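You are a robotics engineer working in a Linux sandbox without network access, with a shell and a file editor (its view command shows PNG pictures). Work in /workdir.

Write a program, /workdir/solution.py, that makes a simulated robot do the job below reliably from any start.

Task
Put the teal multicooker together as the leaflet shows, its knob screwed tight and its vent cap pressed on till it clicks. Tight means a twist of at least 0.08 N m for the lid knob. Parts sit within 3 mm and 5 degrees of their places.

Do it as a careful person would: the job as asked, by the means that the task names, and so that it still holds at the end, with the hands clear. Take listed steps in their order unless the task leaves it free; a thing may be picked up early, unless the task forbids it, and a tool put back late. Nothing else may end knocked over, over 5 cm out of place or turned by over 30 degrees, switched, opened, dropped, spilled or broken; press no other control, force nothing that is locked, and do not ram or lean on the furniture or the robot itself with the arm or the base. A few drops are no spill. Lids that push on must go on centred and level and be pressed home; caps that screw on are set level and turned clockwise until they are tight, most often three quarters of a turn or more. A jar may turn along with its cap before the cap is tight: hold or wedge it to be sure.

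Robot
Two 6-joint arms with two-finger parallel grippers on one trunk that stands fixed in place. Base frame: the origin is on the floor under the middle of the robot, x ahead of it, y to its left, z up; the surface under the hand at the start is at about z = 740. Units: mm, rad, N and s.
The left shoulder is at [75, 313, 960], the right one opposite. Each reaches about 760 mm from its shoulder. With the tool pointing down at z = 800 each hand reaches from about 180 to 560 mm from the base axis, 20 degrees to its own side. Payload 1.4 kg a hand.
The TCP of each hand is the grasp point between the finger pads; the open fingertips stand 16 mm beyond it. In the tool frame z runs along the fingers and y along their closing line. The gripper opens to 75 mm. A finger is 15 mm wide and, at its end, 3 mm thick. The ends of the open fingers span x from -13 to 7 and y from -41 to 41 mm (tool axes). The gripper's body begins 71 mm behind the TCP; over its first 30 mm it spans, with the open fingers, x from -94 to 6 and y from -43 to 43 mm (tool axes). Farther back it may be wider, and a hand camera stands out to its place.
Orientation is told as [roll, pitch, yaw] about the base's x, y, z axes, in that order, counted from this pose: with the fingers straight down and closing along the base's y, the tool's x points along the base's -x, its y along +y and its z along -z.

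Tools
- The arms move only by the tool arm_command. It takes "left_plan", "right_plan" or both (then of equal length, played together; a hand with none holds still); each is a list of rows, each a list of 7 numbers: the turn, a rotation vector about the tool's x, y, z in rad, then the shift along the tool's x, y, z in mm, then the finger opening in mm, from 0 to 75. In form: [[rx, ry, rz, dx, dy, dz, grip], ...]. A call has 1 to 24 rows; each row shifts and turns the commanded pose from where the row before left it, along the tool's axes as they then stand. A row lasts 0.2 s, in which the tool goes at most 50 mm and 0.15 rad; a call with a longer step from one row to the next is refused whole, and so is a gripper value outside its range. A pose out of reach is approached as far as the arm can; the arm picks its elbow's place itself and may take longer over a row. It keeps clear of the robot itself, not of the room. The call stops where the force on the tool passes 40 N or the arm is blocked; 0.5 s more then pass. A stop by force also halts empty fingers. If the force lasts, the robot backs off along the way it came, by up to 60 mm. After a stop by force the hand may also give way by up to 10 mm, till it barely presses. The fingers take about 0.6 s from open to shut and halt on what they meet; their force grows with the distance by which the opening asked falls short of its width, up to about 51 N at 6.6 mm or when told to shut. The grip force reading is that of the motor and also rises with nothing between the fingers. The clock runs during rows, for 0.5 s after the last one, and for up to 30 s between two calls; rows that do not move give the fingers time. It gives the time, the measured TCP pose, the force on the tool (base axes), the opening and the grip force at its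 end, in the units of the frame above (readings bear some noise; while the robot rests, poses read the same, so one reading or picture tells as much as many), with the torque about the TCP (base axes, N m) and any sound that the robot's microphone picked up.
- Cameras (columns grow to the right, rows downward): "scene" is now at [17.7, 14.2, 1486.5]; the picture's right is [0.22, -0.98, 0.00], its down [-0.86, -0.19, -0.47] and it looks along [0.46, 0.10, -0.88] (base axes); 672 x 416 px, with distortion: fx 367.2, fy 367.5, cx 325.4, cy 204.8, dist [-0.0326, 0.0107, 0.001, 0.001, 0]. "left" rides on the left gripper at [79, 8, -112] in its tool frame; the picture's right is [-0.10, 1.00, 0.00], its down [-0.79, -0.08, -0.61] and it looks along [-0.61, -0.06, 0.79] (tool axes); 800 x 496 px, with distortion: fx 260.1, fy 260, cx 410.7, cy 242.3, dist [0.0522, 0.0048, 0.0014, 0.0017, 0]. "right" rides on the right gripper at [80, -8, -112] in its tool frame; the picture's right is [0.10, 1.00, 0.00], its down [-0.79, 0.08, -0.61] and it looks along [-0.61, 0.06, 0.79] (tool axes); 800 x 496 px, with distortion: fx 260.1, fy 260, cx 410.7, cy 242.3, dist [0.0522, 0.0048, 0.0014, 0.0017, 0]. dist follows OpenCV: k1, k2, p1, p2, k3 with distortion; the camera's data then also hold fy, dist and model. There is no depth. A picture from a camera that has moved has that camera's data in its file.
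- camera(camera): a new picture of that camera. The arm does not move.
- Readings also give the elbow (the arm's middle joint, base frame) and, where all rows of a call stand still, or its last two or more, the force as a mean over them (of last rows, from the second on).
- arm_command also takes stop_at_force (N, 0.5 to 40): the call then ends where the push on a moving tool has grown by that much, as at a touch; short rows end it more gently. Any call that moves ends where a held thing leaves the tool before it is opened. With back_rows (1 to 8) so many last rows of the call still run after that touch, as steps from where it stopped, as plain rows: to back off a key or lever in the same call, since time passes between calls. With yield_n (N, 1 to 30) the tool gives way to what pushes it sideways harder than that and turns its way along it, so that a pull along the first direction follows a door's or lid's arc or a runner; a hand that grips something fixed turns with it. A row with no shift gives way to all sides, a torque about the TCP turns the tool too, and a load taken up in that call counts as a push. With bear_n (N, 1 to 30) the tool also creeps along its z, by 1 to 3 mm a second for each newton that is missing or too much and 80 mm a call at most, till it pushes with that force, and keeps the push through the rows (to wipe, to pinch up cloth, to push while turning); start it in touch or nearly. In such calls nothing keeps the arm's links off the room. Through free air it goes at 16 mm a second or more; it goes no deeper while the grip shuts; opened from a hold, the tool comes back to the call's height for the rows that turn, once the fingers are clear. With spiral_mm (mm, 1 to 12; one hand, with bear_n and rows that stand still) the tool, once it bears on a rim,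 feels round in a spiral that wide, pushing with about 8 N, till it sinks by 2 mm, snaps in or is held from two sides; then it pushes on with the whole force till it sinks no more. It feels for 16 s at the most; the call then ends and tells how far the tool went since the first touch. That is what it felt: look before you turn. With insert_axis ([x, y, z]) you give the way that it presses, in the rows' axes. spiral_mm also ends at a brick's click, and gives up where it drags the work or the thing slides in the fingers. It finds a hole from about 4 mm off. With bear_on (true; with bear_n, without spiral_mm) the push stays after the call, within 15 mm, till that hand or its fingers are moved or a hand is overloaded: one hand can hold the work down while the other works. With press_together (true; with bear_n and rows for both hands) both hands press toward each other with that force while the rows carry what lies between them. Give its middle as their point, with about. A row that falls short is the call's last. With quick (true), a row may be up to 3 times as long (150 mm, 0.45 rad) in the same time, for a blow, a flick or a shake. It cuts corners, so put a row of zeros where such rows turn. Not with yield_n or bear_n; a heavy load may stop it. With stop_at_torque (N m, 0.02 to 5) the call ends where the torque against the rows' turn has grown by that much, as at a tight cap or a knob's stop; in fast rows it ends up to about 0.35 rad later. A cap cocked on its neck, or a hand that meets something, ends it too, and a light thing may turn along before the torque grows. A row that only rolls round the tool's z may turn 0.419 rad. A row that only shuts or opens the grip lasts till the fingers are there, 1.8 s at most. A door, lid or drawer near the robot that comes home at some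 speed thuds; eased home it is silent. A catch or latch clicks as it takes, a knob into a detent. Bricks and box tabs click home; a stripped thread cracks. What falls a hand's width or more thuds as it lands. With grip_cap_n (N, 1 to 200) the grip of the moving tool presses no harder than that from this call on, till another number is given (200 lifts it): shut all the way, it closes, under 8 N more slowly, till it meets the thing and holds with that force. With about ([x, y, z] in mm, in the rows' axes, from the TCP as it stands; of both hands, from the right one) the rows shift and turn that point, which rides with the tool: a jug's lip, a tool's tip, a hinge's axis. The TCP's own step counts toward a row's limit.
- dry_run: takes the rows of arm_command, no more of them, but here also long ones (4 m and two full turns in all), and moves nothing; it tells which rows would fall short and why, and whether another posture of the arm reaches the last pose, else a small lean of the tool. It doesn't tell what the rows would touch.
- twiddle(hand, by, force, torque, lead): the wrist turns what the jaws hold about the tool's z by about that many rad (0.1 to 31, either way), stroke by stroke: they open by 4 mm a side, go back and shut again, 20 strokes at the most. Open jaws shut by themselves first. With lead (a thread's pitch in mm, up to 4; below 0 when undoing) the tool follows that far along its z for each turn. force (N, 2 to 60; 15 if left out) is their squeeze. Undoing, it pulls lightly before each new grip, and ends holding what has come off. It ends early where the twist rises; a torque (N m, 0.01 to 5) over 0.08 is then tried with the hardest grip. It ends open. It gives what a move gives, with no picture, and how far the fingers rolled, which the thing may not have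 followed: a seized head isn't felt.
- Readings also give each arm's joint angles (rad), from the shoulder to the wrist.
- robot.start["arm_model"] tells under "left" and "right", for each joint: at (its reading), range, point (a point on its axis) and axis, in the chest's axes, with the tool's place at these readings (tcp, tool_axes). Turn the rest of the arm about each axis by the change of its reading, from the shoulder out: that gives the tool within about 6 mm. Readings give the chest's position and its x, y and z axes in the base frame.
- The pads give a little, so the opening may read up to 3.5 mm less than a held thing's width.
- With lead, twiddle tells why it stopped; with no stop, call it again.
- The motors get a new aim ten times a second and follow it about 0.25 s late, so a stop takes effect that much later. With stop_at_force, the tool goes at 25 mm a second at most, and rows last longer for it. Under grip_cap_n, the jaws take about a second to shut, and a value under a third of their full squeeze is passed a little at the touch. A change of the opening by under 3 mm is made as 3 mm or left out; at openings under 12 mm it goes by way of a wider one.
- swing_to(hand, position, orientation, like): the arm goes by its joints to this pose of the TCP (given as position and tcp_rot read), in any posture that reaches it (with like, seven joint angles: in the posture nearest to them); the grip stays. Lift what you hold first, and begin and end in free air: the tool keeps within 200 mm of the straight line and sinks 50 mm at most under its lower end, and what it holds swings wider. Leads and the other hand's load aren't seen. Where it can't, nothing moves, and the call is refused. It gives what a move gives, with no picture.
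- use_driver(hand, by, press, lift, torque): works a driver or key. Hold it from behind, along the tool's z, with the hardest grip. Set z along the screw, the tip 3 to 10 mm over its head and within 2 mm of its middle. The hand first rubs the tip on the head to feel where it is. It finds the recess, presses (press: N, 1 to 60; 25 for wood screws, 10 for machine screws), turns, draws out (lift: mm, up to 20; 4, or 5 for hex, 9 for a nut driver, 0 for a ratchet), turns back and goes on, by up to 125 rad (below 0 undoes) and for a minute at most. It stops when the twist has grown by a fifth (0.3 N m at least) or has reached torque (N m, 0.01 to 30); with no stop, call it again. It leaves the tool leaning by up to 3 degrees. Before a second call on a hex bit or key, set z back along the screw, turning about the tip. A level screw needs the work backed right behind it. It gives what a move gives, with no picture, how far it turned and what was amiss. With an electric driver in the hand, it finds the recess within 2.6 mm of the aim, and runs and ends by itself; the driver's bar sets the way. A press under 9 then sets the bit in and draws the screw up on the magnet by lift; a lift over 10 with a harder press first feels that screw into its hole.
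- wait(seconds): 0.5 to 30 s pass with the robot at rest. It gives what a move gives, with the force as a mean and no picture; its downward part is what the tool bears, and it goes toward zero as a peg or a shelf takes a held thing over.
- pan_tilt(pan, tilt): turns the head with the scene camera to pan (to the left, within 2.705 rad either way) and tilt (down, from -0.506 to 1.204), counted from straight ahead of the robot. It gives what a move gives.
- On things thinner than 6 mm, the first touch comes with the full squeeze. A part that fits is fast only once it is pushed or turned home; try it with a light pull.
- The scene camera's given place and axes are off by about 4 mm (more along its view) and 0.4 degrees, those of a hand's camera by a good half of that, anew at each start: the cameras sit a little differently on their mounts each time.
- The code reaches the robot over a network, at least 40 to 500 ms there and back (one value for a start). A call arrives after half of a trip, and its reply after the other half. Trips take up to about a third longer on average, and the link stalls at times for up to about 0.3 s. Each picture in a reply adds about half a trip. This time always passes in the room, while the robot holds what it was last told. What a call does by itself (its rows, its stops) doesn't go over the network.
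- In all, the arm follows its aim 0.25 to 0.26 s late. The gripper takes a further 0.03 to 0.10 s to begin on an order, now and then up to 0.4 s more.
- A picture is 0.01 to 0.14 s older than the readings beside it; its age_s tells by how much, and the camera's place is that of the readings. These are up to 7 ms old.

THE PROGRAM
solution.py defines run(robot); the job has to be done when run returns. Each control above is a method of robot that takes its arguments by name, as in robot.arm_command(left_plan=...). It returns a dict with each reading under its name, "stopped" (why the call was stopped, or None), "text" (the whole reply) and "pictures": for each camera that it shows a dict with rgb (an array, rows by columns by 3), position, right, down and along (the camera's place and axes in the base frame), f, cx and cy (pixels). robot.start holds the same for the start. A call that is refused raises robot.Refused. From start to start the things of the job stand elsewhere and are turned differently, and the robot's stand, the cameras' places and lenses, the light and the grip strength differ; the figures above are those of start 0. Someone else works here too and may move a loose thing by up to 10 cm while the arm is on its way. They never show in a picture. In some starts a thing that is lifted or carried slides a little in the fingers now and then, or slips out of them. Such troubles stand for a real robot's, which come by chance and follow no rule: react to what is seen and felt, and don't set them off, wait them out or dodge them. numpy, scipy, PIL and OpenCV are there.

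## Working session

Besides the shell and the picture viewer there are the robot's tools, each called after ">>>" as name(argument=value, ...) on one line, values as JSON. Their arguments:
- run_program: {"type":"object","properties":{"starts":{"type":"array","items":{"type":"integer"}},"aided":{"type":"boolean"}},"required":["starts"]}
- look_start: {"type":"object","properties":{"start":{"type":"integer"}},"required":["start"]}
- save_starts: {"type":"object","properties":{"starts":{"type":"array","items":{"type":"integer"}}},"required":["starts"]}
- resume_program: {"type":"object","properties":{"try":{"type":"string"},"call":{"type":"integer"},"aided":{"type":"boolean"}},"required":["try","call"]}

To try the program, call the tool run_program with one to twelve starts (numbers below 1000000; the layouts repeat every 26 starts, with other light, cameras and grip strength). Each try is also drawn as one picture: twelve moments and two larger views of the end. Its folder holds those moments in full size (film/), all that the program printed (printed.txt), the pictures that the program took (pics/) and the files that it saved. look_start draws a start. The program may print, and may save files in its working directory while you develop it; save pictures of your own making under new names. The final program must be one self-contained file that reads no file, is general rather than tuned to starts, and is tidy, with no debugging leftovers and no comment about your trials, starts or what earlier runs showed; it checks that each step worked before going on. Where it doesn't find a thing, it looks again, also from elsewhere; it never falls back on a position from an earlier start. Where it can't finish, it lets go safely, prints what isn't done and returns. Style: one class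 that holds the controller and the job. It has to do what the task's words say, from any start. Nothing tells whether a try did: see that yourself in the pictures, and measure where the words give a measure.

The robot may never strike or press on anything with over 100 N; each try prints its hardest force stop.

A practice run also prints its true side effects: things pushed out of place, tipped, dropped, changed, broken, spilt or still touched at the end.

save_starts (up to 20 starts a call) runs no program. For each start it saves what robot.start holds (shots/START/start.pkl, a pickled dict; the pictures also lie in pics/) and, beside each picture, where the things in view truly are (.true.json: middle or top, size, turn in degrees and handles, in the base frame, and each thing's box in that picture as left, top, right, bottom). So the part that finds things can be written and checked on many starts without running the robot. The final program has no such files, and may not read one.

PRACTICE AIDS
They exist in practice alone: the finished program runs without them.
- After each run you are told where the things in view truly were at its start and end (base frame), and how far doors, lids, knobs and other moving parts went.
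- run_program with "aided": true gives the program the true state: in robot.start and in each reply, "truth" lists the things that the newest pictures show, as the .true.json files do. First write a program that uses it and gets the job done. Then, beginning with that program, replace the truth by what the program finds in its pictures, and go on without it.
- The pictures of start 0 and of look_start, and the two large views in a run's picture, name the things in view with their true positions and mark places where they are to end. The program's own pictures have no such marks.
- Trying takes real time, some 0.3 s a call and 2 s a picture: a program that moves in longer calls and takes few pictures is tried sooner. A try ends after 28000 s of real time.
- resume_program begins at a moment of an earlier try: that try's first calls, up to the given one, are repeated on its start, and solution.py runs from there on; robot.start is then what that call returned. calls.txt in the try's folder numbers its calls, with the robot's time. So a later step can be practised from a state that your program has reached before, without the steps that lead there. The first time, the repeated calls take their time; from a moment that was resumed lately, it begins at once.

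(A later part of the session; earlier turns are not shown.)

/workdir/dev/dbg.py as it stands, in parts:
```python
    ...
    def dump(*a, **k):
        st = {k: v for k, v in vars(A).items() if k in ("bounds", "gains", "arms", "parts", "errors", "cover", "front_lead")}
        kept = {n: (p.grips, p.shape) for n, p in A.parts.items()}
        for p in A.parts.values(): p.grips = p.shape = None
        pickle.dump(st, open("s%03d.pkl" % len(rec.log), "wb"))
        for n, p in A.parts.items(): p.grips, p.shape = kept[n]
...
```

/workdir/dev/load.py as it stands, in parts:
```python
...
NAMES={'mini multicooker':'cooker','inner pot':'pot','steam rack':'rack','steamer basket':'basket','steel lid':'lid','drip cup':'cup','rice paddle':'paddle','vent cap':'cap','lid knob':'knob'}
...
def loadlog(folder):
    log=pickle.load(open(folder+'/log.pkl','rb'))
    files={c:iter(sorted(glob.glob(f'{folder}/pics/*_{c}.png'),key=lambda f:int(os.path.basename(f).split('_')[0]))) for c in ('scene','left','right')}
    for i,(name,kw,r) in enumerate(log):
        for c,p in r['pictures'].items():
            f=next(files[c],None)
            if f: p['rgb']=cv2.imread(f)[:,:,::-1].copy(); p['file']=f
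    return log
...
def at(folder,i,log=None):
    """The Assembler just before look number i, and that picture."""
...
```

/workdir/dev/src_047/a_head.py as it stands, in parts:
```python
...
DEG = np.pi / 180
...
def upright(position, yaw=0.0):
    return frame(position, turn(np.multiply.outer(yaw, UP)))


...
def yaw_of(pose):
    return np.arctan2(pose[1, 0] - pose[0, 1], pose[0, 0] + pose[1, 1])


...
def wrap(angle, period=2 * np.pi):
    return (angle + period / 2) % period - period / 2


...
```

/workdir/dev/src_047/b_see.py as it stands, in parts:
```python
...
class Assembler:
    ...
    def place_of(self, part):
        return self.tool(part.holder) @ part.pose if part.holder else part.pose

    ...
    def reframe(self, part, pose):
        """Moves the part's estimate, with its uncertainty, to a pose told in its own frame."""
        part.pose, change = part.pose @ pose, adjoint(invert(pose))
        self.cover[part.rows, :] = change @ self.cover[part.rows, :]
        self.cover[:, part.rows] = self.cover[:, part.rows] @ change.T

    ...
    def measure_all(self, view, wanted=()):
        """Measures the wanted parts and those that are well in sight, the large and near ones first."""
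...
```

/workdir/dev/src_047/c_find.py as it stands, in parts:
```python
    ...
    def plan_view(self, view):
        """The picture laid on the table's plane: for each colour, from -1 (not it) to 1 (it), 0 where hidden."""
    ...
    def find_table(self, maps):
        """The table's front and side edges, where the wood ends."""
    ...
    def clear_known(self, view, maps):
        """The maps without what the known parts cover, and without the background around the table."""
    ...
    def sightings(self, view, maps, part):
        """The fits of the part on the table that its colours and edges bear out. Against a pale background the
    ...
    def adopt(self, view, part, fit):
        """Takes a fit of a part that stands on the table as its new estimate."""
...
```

View /workdir/v.png

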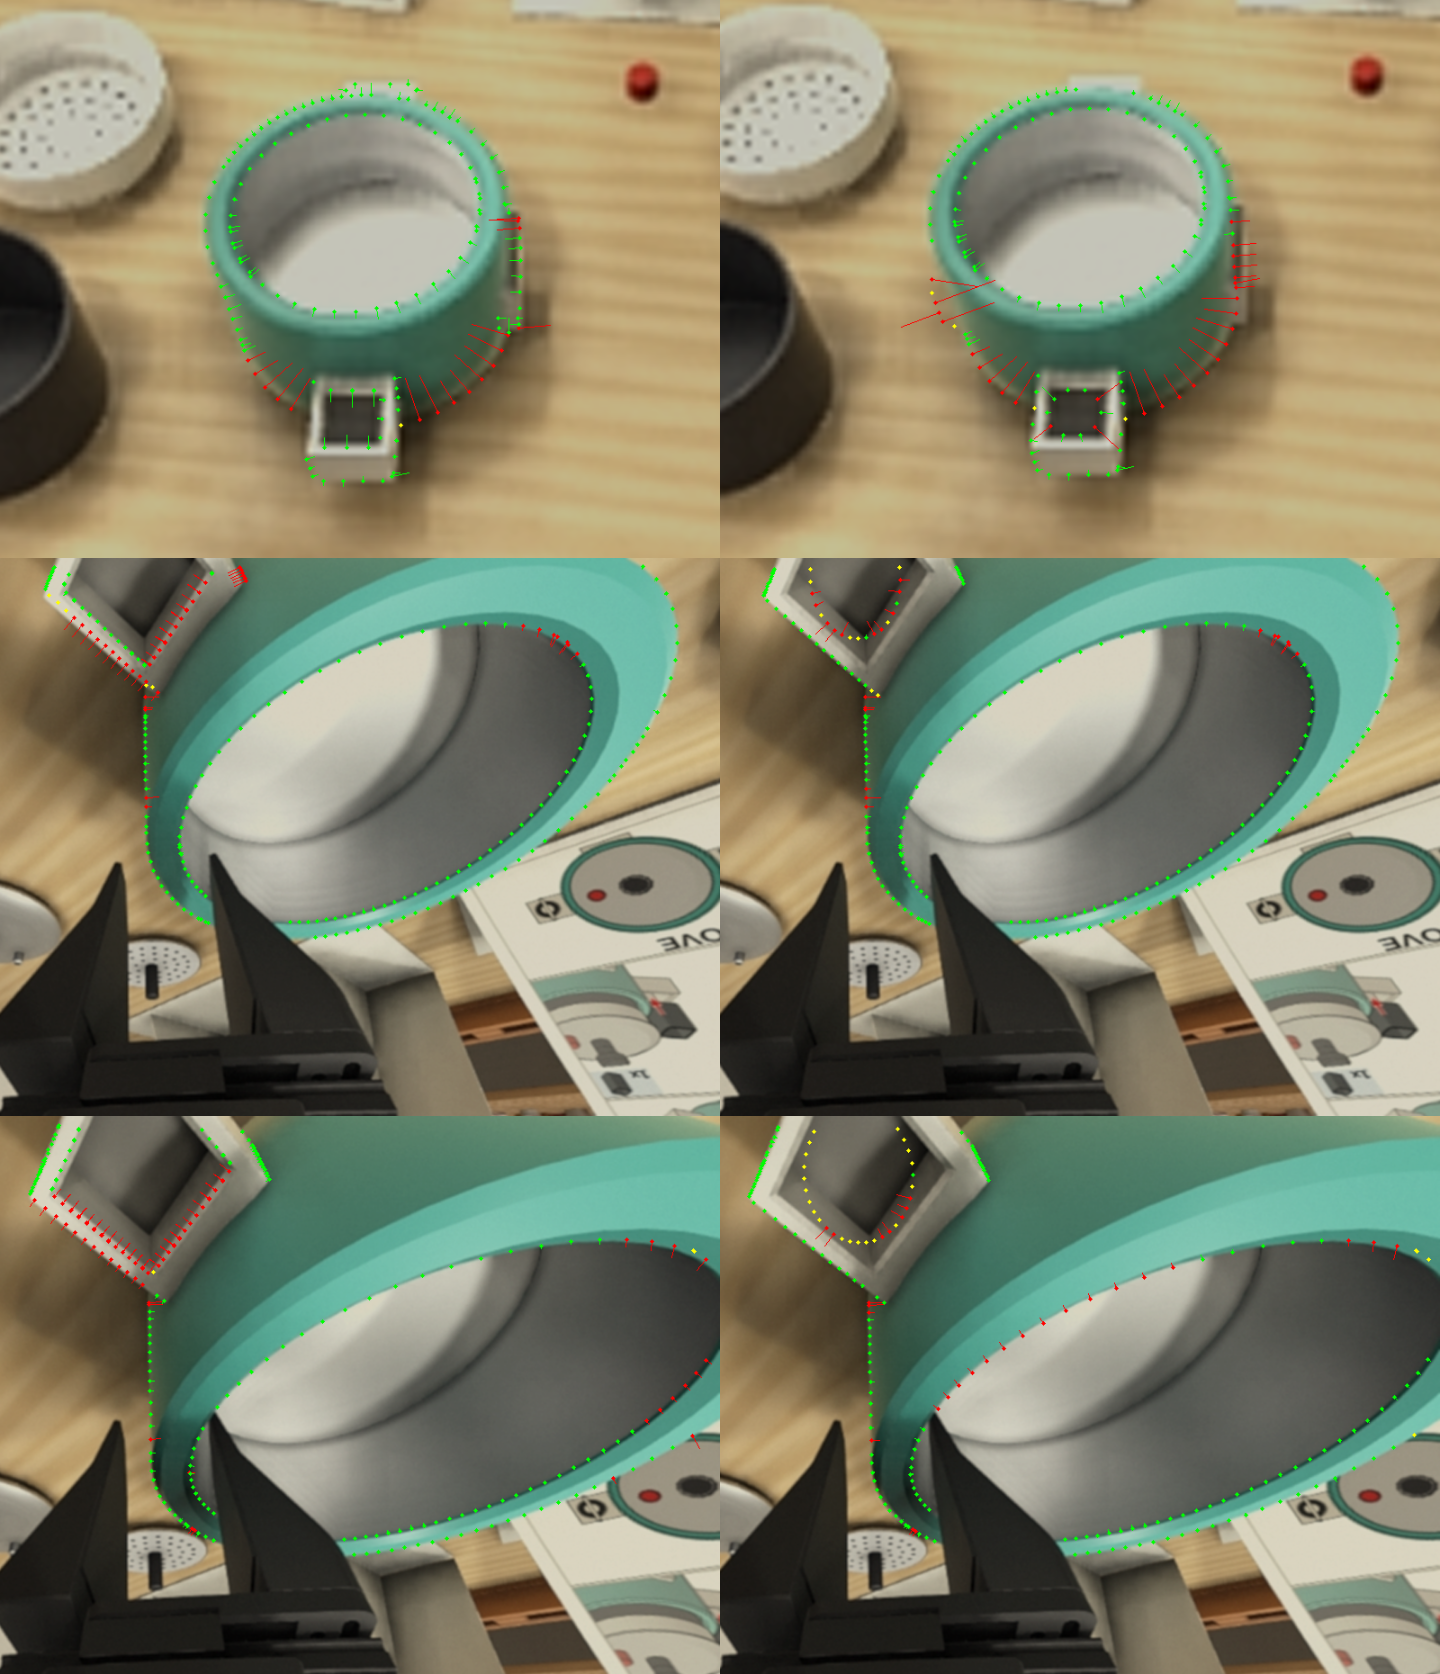

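```bash
cd /workdir; sed -n 290,331p src/b_see.py; cat > dev/t65.py <<'EOF'
exec(open('/workdir/dev/load.py').read())
import re
half=int(sys.argv[1]); out=[]
folders=[f for r in ('039','042','044','046','047') for f in sorted(glob.glob(f'/workdir/runs/{r}_start*'))]
for F in folders[half::2]:
    L=open(F+'/trace.txt').read().split('\n')
    idx=sorted({int(l.split()[0]) for l in L if ' FRONT ' in l})[:14]
    log=loadlog(F)
    for i in idx:
        try: A,v=at(F,i,log)
        except Exception as e: continue
        c=A.parts['cooker']
        tr={NAMES[t['name']]:t for t in log[i][2].get('truth',[]) if t['name'] in NAMES}
        if 'cooker' not in tr: continue
        v.shares=A.measure_all(v)
        if c.pose is None:
            maps=A.plan_view(v)
            if A.bounds is None: A.bounds=A.find_table(maps)
            S=sorted(A.sightings(v,A.clear_known(v,maps),c),key=lambda e:-e[0])
            if not S: continue
            A.adopt(v,c,S[0][2])
        if abs(wrap(yaw_of(A.place_of(c))-tr['cooker']['yaw']*DEG))>np.pi/2: A.reframe(c,upright((0,0,0),np.pi))
        for p in A.parts.values(): p.grips=None
        A.robot=None
        v.rgb=v.rgb.astype(np.float16); v.slopes=None; v.open=v.open.astype(np.float16)
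        pickle.dump((A,v),open('/tmp/front_%s_%03d.pkl'%(os.path.basename(F),i),'wb'))
EOF
df -h /tmp | tail -1; (python3 dev/t65.py 0 & python3 dev/t65.py 1; wait) 2>&1 | tail -5; ls /tmp/front_*.pkl | wc -l; du -shc /tmp/front_*.pkl | tail -1
```

```text
                hidden |= np.isfinite(first_hit(RAIL, carry(invert(tool), [eye])[0], rays @ tool[:3, :3])[0])
            else:
                balls, radii = self.balls_of(arm, arm.joints, arm.gap)
                hidden |= (rays @ (balls - eye).T > np.sqrt(np.abs(norm(balls - eye) ** 2 - (radii + 10) ** 2))).any(1)
        mask = 1 - hidden.reshape(grid.shape[:2]).astype(np.float32)
        mask[[0, -1]] = mask[:, [0, -1]] = 0
        return cv2.resize(mask, size[::-1])

    def white_balance(self, view, rgb):
        """Gains that give the bare table its usual colour."""
        x0, y0, y1 = (self.bounds.front, self.bounds.right, self.bounds.left) if self.bounds else (320, -400, 450)
        spots = table_grid(np.arange(x0 + 15, x0 + 380, 15), np.arange(y0 + 15, y1, 15))
        eye = self.eye_of(view)
        pixels = self.pixels(view, carry(invert(eye), spots))
        bare = (self.sample(view.open, pixels) > 0.9) & (self.cast(view, spots - eye[:3, 3])[1] == WOOD)
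        colours = self.sample(rgb, pixels)[bare]
        gains = self.gains.get(view.camera, np.ones(3))
        warmth = self.warmth(colours * gains)
        if len(colours) > 40 and (np.percentile(warmth, 80) > 0.15 or view.camera not in self.gains):
            wood = colours[np.abs(warmth - np.percentile(warmth, 80)) < 0.035]
            gains = self.gains[view.camera] = COLOURS[WOOD] / np.maximum(np.median(wood, 0), 20)
        return gains.astype(np.float32)

    def cast(self, view, rays, bodies=None):
        """Depth and colour of what the camera should see along rays given in the base frame."""
        eye, rays = self.eye_of(view)[:3, 3], rays / norm(rays)[:, None]
        if bodies is None:
            bodies = [(part.shape, self.place_of(part)) for part in self.known_parts()]
        if view.arm:
            bodies = bodies + [(FINGER, self.finger_pose(view.arm, side)) for side in (-1, 1)]
        depth, colour = np.full(len(rays), np.inf), np.full(len(rays), WOOD)
        for shape, pose in bodies:
            back = invert(pose)
            reach, paint = first_hit(shape, carry(back, [eye])[0], rays @ back[:3, :3].T)
            depth, colour = np.minimum(depth, reach), np.where(reach < depth, paint, colour)
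        return depth, colour

    def finger_pose(self, arm, side):
        return self.tool(arm) @ frame((0, side * arm.gap / 2, 0), np.diag([1, side, 1]))

    # ------------------------------------------------ fitting parts to edges

/dev/vda        252G   21G   61G  26% /
375
1.1G	total
```

```bash
cd /workdir; ls; ls src; wc -l src/*.py; cat mk.sh; ls /tmp/front_*.pkl | wc -l; cat src/a_head.py
```

```text
__pycache__
dev
final_v1.py
final_v2.py
final_v2_untested.py
final_v3.py
layouts.txt
m0.png
m1.png
m2.png
mk.sh
pics
runs
shots
solution.py
src
start0
tab.py
v.png
a_head.py
b_see.py
c_find.py
d_plan.py
e_move.py
f_job.py
z_run.py
   296 src/a_head.py
   611 src/b_see.py
   168 src/c_find.py
   318 src/d_plan.py
   138 src/e_move.py
   454 src/f_job.py
     4 src/z_run.py
  1989 total
#!/bin/bash
# usage: mk.sh [dev files...]  (no args: final program)
cd /workdir && cat src/[a-y]_*.py "$@" > solution.py && python3 -m py_compile solution.py && wc -l solution.py
375
"""Puts the mini multicooker together in the order of its leaflet.

Every part is a small solid model. The models are fitted to the edges in the
pictures, and one Kalman filter holds the parts' poses together with the errors
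of the arms and cameras, so the arms are calibrated as they work. Grasps and
paths are planned on the same models. Units are mm, rad and N; poses are 4 x 4
matrices, and a part's origin is the middle of its underside.
"""
import itertools
from collections import namedtuple
from functools import partial
from types import SimpleNamespace

import cv2
import numpy as np
from scipy.spatial import ConvexHull
from scipy.spatial.transform import Rotation

HANDS = ("left", "right")
TABLE_Z, TABLE_WIDTH = 740.0, 1045.0
DEG = np.pi / 180
UP = np.array([0.0, 0.0, 1.0])
FINGERS_DOWN = np.diag([-1.0, 1.0, -1.0])


# ------------------------------------------------------------------ poses

def turn(vector):
    """The matrix of a rotation vector, or of each in an array of them."""
    return Rotation.from_rotvec(np.nan_to_num(np.reshape(vector, (-1, 3)))).as_matrix().reshape(np.shape(vector) + (3,))


def turn_of(matrix):
    return Rotation.from_matrix(matrix).as_rotvec()


def frame(position=(0, 0, 0), axes=np.eye(3)):
    position, axes = np.asarray(position, float), np.asarray(axes, float)
    pose = np.zeros(np.broadcast_shapes(position.shape[:-1], axes.shape[:-2]) + (4, 4))
    pose[..., :3, :3], pose[..., :3, 3], pose[..., 3, 3] = axes, position, 1
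    return pose


def upright(position, yaw=0.0):
    return frame(position, turn(np.multiply.outer(yaw, UP)))


def invert(pose):
    return np.linalg.inv(pose)


def carry(pose, points):
    """Points (n x 3) taken through one pose or a stack of poses."""
    return np.asarray(points, float) @ np.swapaxes(pose[..., :3, :3], -1, -2) + pose[..., None, :3, 3]


def twist(six):
    return frame(six[:3], turn(six[3:]))


def twist_of(pose):
    return np.r_[pose[:3, 3], turn_of(pose[:3, :3])]


def adjoint(pose):
    """Takes a twist in the pose's own axes into the frame in which the pose is told."""
    axes = pose[:3, :3]
    return np.block([[axes, np.cross(pose[:3, 3], axes.T).T], [np.zeros((3, 3)), axes]])


def shifted(pose, by):
    return frame(by) @ pose


def between(start, end, share):
    step = turn_of(start[:3, :3].T @ end[:3, :3])
    return frame(start[:3, 3] + share * (end[:3, 3] - start[:3, 3]), start[:3, :3] @ turn(share * step))


def along(corners, shares):
    """Points on the line through the corners (rows), from share 0 at the first to 1 at the last."""
    return np.array([np.interp(shares, np.linspace(0, 1, len(corners)), column) for column in corners.T]).T


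def table_grid(xs, ys):
    return np.array(list(itertools.product(xs, ys, [TABLE_Z])))


def yaw_of(pose):
    return np.arctan2(pose[1, 0] - pose[0, 1], pose[0, 0] + pose[1, 1])


def tilt_of(pose):
    return np.arccos(np.clip(pose[2, 2], -1, 1))


def wrap(angle, period=2 * np.pi):
    return (angle + period / 2) % period - period / 2


def norm(vectors):
    return np.linalg.norm(vectors, axis=-1)


# ----------------------------------------------------------------- solids

WOOD, TEAL, RED, BLACK, WHITE, STEEL, LINING, GREY, SHADE, ROBOT = range(10)
COLOURS = np.array([[217, 184, 128], [80, 145, 128], [160, 45, 30], [35, 34, 32], [205, 195, 175], [170, 163, 150],
                    [170, 163, 150], [92, 84, 72], [108, 102, 94], [35, 34, 32]], float)


def lathe(*profile, x=0.0):
    """A turned solid about an upright axis; each (r, z, colour) starts a stretch of its profile."""
    return [("cone", x, *a[:2], *b[:2], a[2]) for a, b in zip(profile, profile[1:])]


def hull(corners, colour, lines=()):
    planes = np.unique(ConvexHull(corners).equations.round(6), axis=0)
    return [("hull", planes, colour, np.array(corners, float), list(lines))]


def prism(outline, low, high, colour, axis=0):
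    """A convex outline, drawn out along an axis."""
    ends = [[np.insert(np.array(corner, float), axis, level) for corner in outline] for level in (low, high)]
    lines = [(end[i - 1], end[i]) for end in ends for i in range(len(outline))]
    return hull(ends[0] + ends[1], colour, lines + (list(zip(*ends)) if len(outline) <= 8 else []))


def box(x0, x1, y0, y1, z0, z1, colour):
    return prism([(y0, z0), (y1, z0), (y1, z1), (y0, z1)], x0, x1, colour)


def solid(pieces):
    cones = np.array([p[1:] for p in pieces if p[0] == "cone"], float).reshape(-1, 6)
    hulls = [p[1:] for p in pieces if p[0] == "hull"]
    rings = np.unique(np.vstack([cones[:, :3], cones[:, [0, 3, 4]]]), axis=0)
    around = np.arange(24) * 15 * DEG
    corners = np.vstack([h[2] for h in hulls] + [
        np.c_[x + r * np.cos(around), r * np.sin(around), np.full(24, z)] for x, r, z in rings])
    middle = (corners.min(0) + corners.max(0)) / 2
    return SimpleNamespace(
        cones=cones, hulls=[h[:2] for h in hulls], rings=rings[rings[:, 1] > 0], corners=corners,
        lines=np.array([line for h in hulls for line in h[3]], float).reshape(-1, 2, 3),
        middle=middle, size=norm(corners - middle).max() + 1, height=corners[:, 2].max(),
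        girth=np.abs(corners[corners[:, 2] < 25, 1]).max())


def first_hit(shape, eye, rays):
    """How far each unit ray from the eye runs till it meets the solid, and the colour there."""
    depth, colour = np.full(len(rays), np.inf), np.full(len(rays), WOOD)
    near = np.flatnonzero(norm(np.cross(rays, shape.middle - eye)) < shape.size)
    if not len(near):
        return depth, colour
    rays, found, colours = rays[near], [], []
    with np.errstate(all="ignore"):
        x, r0, z0, r1, z1, paint = shape.cones.T
        dr, dz = r1 - r0, z1 - z0
        u, v, w = rays.T[:, :, None]
        lift = dz * r0 + dr * (eye[2] - z0)
        a = dz ** 2 * (u * u + v * v) - (dr * w) ** 2
        b = dz ** 2 * ((eye[0] - x) * u + eye[1] * v) - lift * dr * w
        c = dz ** 2 * ((eye[0] - x) ** 2 + eye[1] ** 2) - lift ** 2
        root = np.sqrt(np.where(dz == 0, 0, b * b - a * c))
        for t in ((-b - root) / a, (-b + root) / a):
            r, z = np.hypot(eye[0] - x + t * u, eye[1] + t * v), eye[2] + t * w
            share = np.where(dz == 0, (r - r0) / dr, (z - z0) / dz)
            found.append(np.where((share >= 0) & (share <= 1) & (t > 0), t, np.inf))
            colours.extend(paint)
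        for planes, paint in shape.hulls:
            slope = rays @ planes[:, :3].T
            t = -(planes[:, :3] @ eye + planes[:, 3]) / slope
            enter, leave = np.where(slope < 0, t, 0).max(1), np.where(slope >= 0, t, np.inf).min(1)
            found.append(np.where((enter < leave) & (enter > 0), enter, np.inf)[:, None])
            colours.append(paint)
    found = np.hstack(found)
    depth[near], colour[near] = found.min(1), np.array(colours)[found.argmin(1)]
    return depth, colour


def distance_to(shape, points):
    """Distance of points from the solid's surface."""
    x, r0, z0, r1, z1, _ = shape.cones.T
    r = np.hypot(points[..., :1] - x, points[..., 1:2]) - r0
    z = points[..., 2:] - z0
    share = np.clip((r * (r1 - r0) + z * (z1 - z0)) / ((r1 - r0) ** 2 + (z1 - z0) ** 2), 0, 1)
    gap = np.hypot(r - share * (r1 - r0), z - share * (z1 - z0)).min(-1, initial=np.inf)
    for planes, _ in shape.hulls:
        over = points @ planes[:, :3].T + planes[:, 3]
        gap = np.minimum(gap, norm(np.maximum(over, 0)) if len(planes) == 6 else over.max(-1))
    return gap


def outline_points(shape, eye, spacing):
    """Points, with their directions, on all that may show as an edge from the eye."""
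    points, directions, lines = [], [], list(shape.lines)
    for x, r, z in shape.rings:
        count = int(np.clip(2 * np.pi * r / spacing, 10, 90))
        angle = np.arctan2(eye[1], eye[0] - x) + np.arange(count) * 2 * np.pi / count
        points.append(np.c_[x + r * np.cos(angle), r * np.sin(angle), np.full(count, z)])
        directions.append(np.c_[-np.sin(angle), np.cos(angle), np.zeros(count)])
    for x, r0, z0, r1, z1, _ in shape.cones:
        if abs(z1 - z0) > max(4, abs(r1 - r0)):
            grazing = (r0 + (r1 - r0) * (eye[2] - z0) / (z1 - z0)) / np.hypot(eye[0] - x, eye[1])
            for side in (-1, 1) if abs(grazing) < 1 else ():
                angle = np.arctan2(eye[1], eye[0] - x) + side * np.arccos(grazing)
                lines.append(np.array([[x + r * np.cos(angle), r * np.sin(angle), z]
                                       for r, z in ((r0, z0), (r1, z1))]))
    for start, end in lines:
        length = norm(end - start)
        count = int(min(length / spacing + 0.7, 16))
        points.append(start + np.outer((np.arange(count) + 0.5) / max(count, 1), end - start))
        directions.append(np.tile((end - start) / length, (count, 1)))
    return np.vstack(points), np.vstack(directions)


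HOLDER_X, HOLDER_TOP, VENT_X, VENT_TOP = 104.0, 60.0, 43.1, 28.7
BLADE = [(8.5, 74), (18.8, 91), (22, 101), (21.7, 111), (19.8, 123), (15.8, 130), (9, 134.3)]
CUP = np.array([(1, -0.82), (1, 0.82), (0.82, 1), (-0.82, 1), (-1, 0.82), (-1, -0.82), (-0.82, -1), (0.82, -1)])
LID = lathe((0, 0, STEEL), (61, 0, STEEL), (61, 7, STEEL), (69, 7, STEEL), (69, 9.6, STEEL), (42, 16, STEEL),
            (11, 18, BLACK), (11, 34, BLACK), (2.9, 34, STEEL), (2.9, 46, STEEL), (0, 46))
CAP = [(0, 0, RED), (10, 0, RED), (10, 16, RED), (8.5, 17.7, RED), (0, 17.7, RED)]
KNOB = [(0, 0, BLACK), (11, 0, BLACK), (11, 16, BLACK), (16.7, 16, BLACK), (16.7, 26.4, BLACK), (14.1, 29.9, BLACK),
        (0, 29.9, BLACK)]
CAP_ON_LID = lathe(*[(r, z + 18, colour) for r, z, colour in CAP], x=VENT_X)
KNOB_ON_LID = lathe(*[(r, z + 34, colour) for r, z, colour in KNOB[1:]])
SHAPES = {
    "cooker": solid(
        lathe((79.8, 4, TEAL), (79.8, 102.7, TEAL), (77.7, 104.8, TEAL), (66.6, 104.8, TEAL), (66.6, 101.2, LINING),
              (66.6, 38, LINING), (0, 38))
        + box(-125, -77, -21, 21, 30, HOLDER_TOP, WHITE) + box(77, 125, -21, 21, 30, HOLDER_TOP, WHITE)
        + box(-HOLDER_X - 17, -HOLDER_X + 17, -17, 17, HOLDER_TOP - 0.1, HOLDER_TOP + 0.1, SHADE)
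        + lathe((14, HOLDER_TOP + 0.1, SHADE), (0, HOLDER_TOP + 0.1), x=HOLDER_X)
        + box(-27.5, 27.5, -85, -74, 22, 62, WHITE)),
    "pot": solid(lathe((0, 0, BLACK), (64, 0, BLACK), (65.5, 3, BLACK), (65.5, 85, BLACK), (62.2, 85, BLACK),
                       (62.2, 4, BLACK), (0, 4))),
    "rack": solid(lathe((0, 9, STEEL), (57.6, 9, STEEL), (57.6, 11.4, STEEL), (7.9, 11.4, BLACK),
                        (7.9, 49, BLACK), (0, 49))),
    "basket": solid(lathe((0, 0, WHITE), (56, 0, WHITE), (60, 17, WHITE), (67, 18, WHITE), (67, 46, WHITE),
                          (62.5, 46, WHITE), (62.5, 22, WHITE), (53, 4, WHITE), (0, 4))),
    "lid": solid(LID + lathe((4.6, 15, GREY), (4.6, VENT_TOP - 1, STEEL), (2.6, VENT_TOP, BLACK), (0, VENT_TOP),
                             x=VENT_X)),
    "cap": solid(lathe(*CAP)),
    "knob": solid(lathe(*KNOB)),
    "cup": solid(prism(14.7 * CUP, 0.9, 51.9, GREY, axis=2) + prism(12.6 * CUP, 51.8, 52, BLACK, axis=2)),
    "paddle": solid(lathe((0, 0.4, WHITE), (12.7, 0.4, WHITE), (12.7, 21, WHITE), (8.3, 74, WHITE), (0, 74))
                    + prism(BLADE + [(-y, z) for y, z in reversed(BLADE)], -1.7, 1.7, WHITE)),
}
# The lid once each of these has become a part of it.
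LID_WITH = {"cap": solid(LID + CAP_ON_LID), "knob": solid(LID[:-3] + CAP_ON_LID + KNOB_ON_LID)}
# The turn after which a part looks the same again; 0 for a round one.
PERIODS = {"cooker": 360 * DEG, "lid": 360 * DEG, "cup": 90 * DEG, "paddle": 180 * DEG}

# The finger on the tool's +y side, with its pad at y = 0: sections (z, back edge, thickness), the solid
# between them, and the two edges of it that the hand camera sees.
SECTIONS = [(16.5, -8, 2.6), (-12, -28, 8.5), (-40, -60, 22), (-70, -92, 27)]
FINGER = solid([piece for pair in zip(SECTIONS, SECTIONS[1:]) for piece in hull(
    [(x, y, z) for z, back, thick in pair for x in (7.5, back) for y in (-0.3, thick)], ROBOT)])
FINGER_EDGES = [((6.5, 2.9, 12), (6.5, 7.1, -10)), ((-10.5, 0.4, 12), (-29.7, 0.4, -16))]
RAIL = solid(box(-92, 9, -62, 62, -95, -60, ROBOT))

# How a part is held: the pads' middle at this distance from its axis and height, the width between the
# fingers, their opening around it, the hand's headings in the part's frame and its best tilt (degrees), and a
# surcharge.
Grip = namedtuple("Grip", "radius height width opening headings tilt cost", defaults=(range(0, 360, 15), 10, 0.0))
GRIPS = {
    "cooker": [Grip(73.5, 84, 13.5, 34)],
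    "pot": [Grip(63.8, 78, 3.3, 22)],
    "rack": [Grip(0, 30, 15.4, 34), Grip(0, 41, 15.4, 34, cost=2.0)],
    "basket": [Grip(64.8, 33, 4.5, 22)],
    "lid": [Grip(0, 30, 22, 40)],
    "cap": [Grip(0, 13, 20, 38)],
    "knob": [Grip(0, 23, 33, 52)],
    "cup": [Grip(0, 40, 29.6, 46, (0, 90, 180, 270), 38), Grip(0, 45, 29.6, 46, (0, 90, 180, 270), 38, 2.0)],
    "paddle": [Grip(0, 104, 3.5, 26, (90, 270)), Grip(0, 116, 3.5, 26, (90, 270), cost=2.0),
               Grip(0, 112, 3.5, 44, (60, 75, 105, 120, 240, 255, 285, 300), cost=12.0)],
}
LID_BY_KNOB = [Grip(0, 57, 33, 52)]
FLAT_SIDED = ("cup", "paddle")
PAD = np.array([-1.0, 0.0, 9.0])
WEIGHTS = {"cooker": 9.0, "pot": 1.5, "rack": 0.5, "basket": 0.7, "lid": 1.0}

# The leaflet's parts in their order: the part that each goes on, its place there, its height above that place
# where it meets the rim or pin that takes it, and where it comes to rest if it isn't pressed or screwed.
Seat = namedtuple("Seat", "under place entry proud", defaults=(0.0,))
SEATS = {
    "pot": Seat("cooker", (0, 0, 39.5), 65.3),
    "rack": Seat("pot", (0, 0, 4.4), 80.6),
    "basket": Seat("pot", (0, 0, 67), 18),
    "lid": Seat("basket", (0, 0, 39), 7),
    "cap": Seat("lid", (VENT_X, 0, 18), 10.7, 1.0),
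    "knob": Seat("lid", (0, 0, 34), 12, 4.0),
    "cup": Seat("cooker", (-HOLDER_X, 0, 34.7), 25.3),
    "paddle": Seat("cooker", (HOLDER_X, 0, 34.7), 25.3),
}
KNOB_PITCH = 1.0
KNOB_HEIGHT = sum(SEATS[name].place[2] for name in ("pot", "basket", "lid", "knob"))
```

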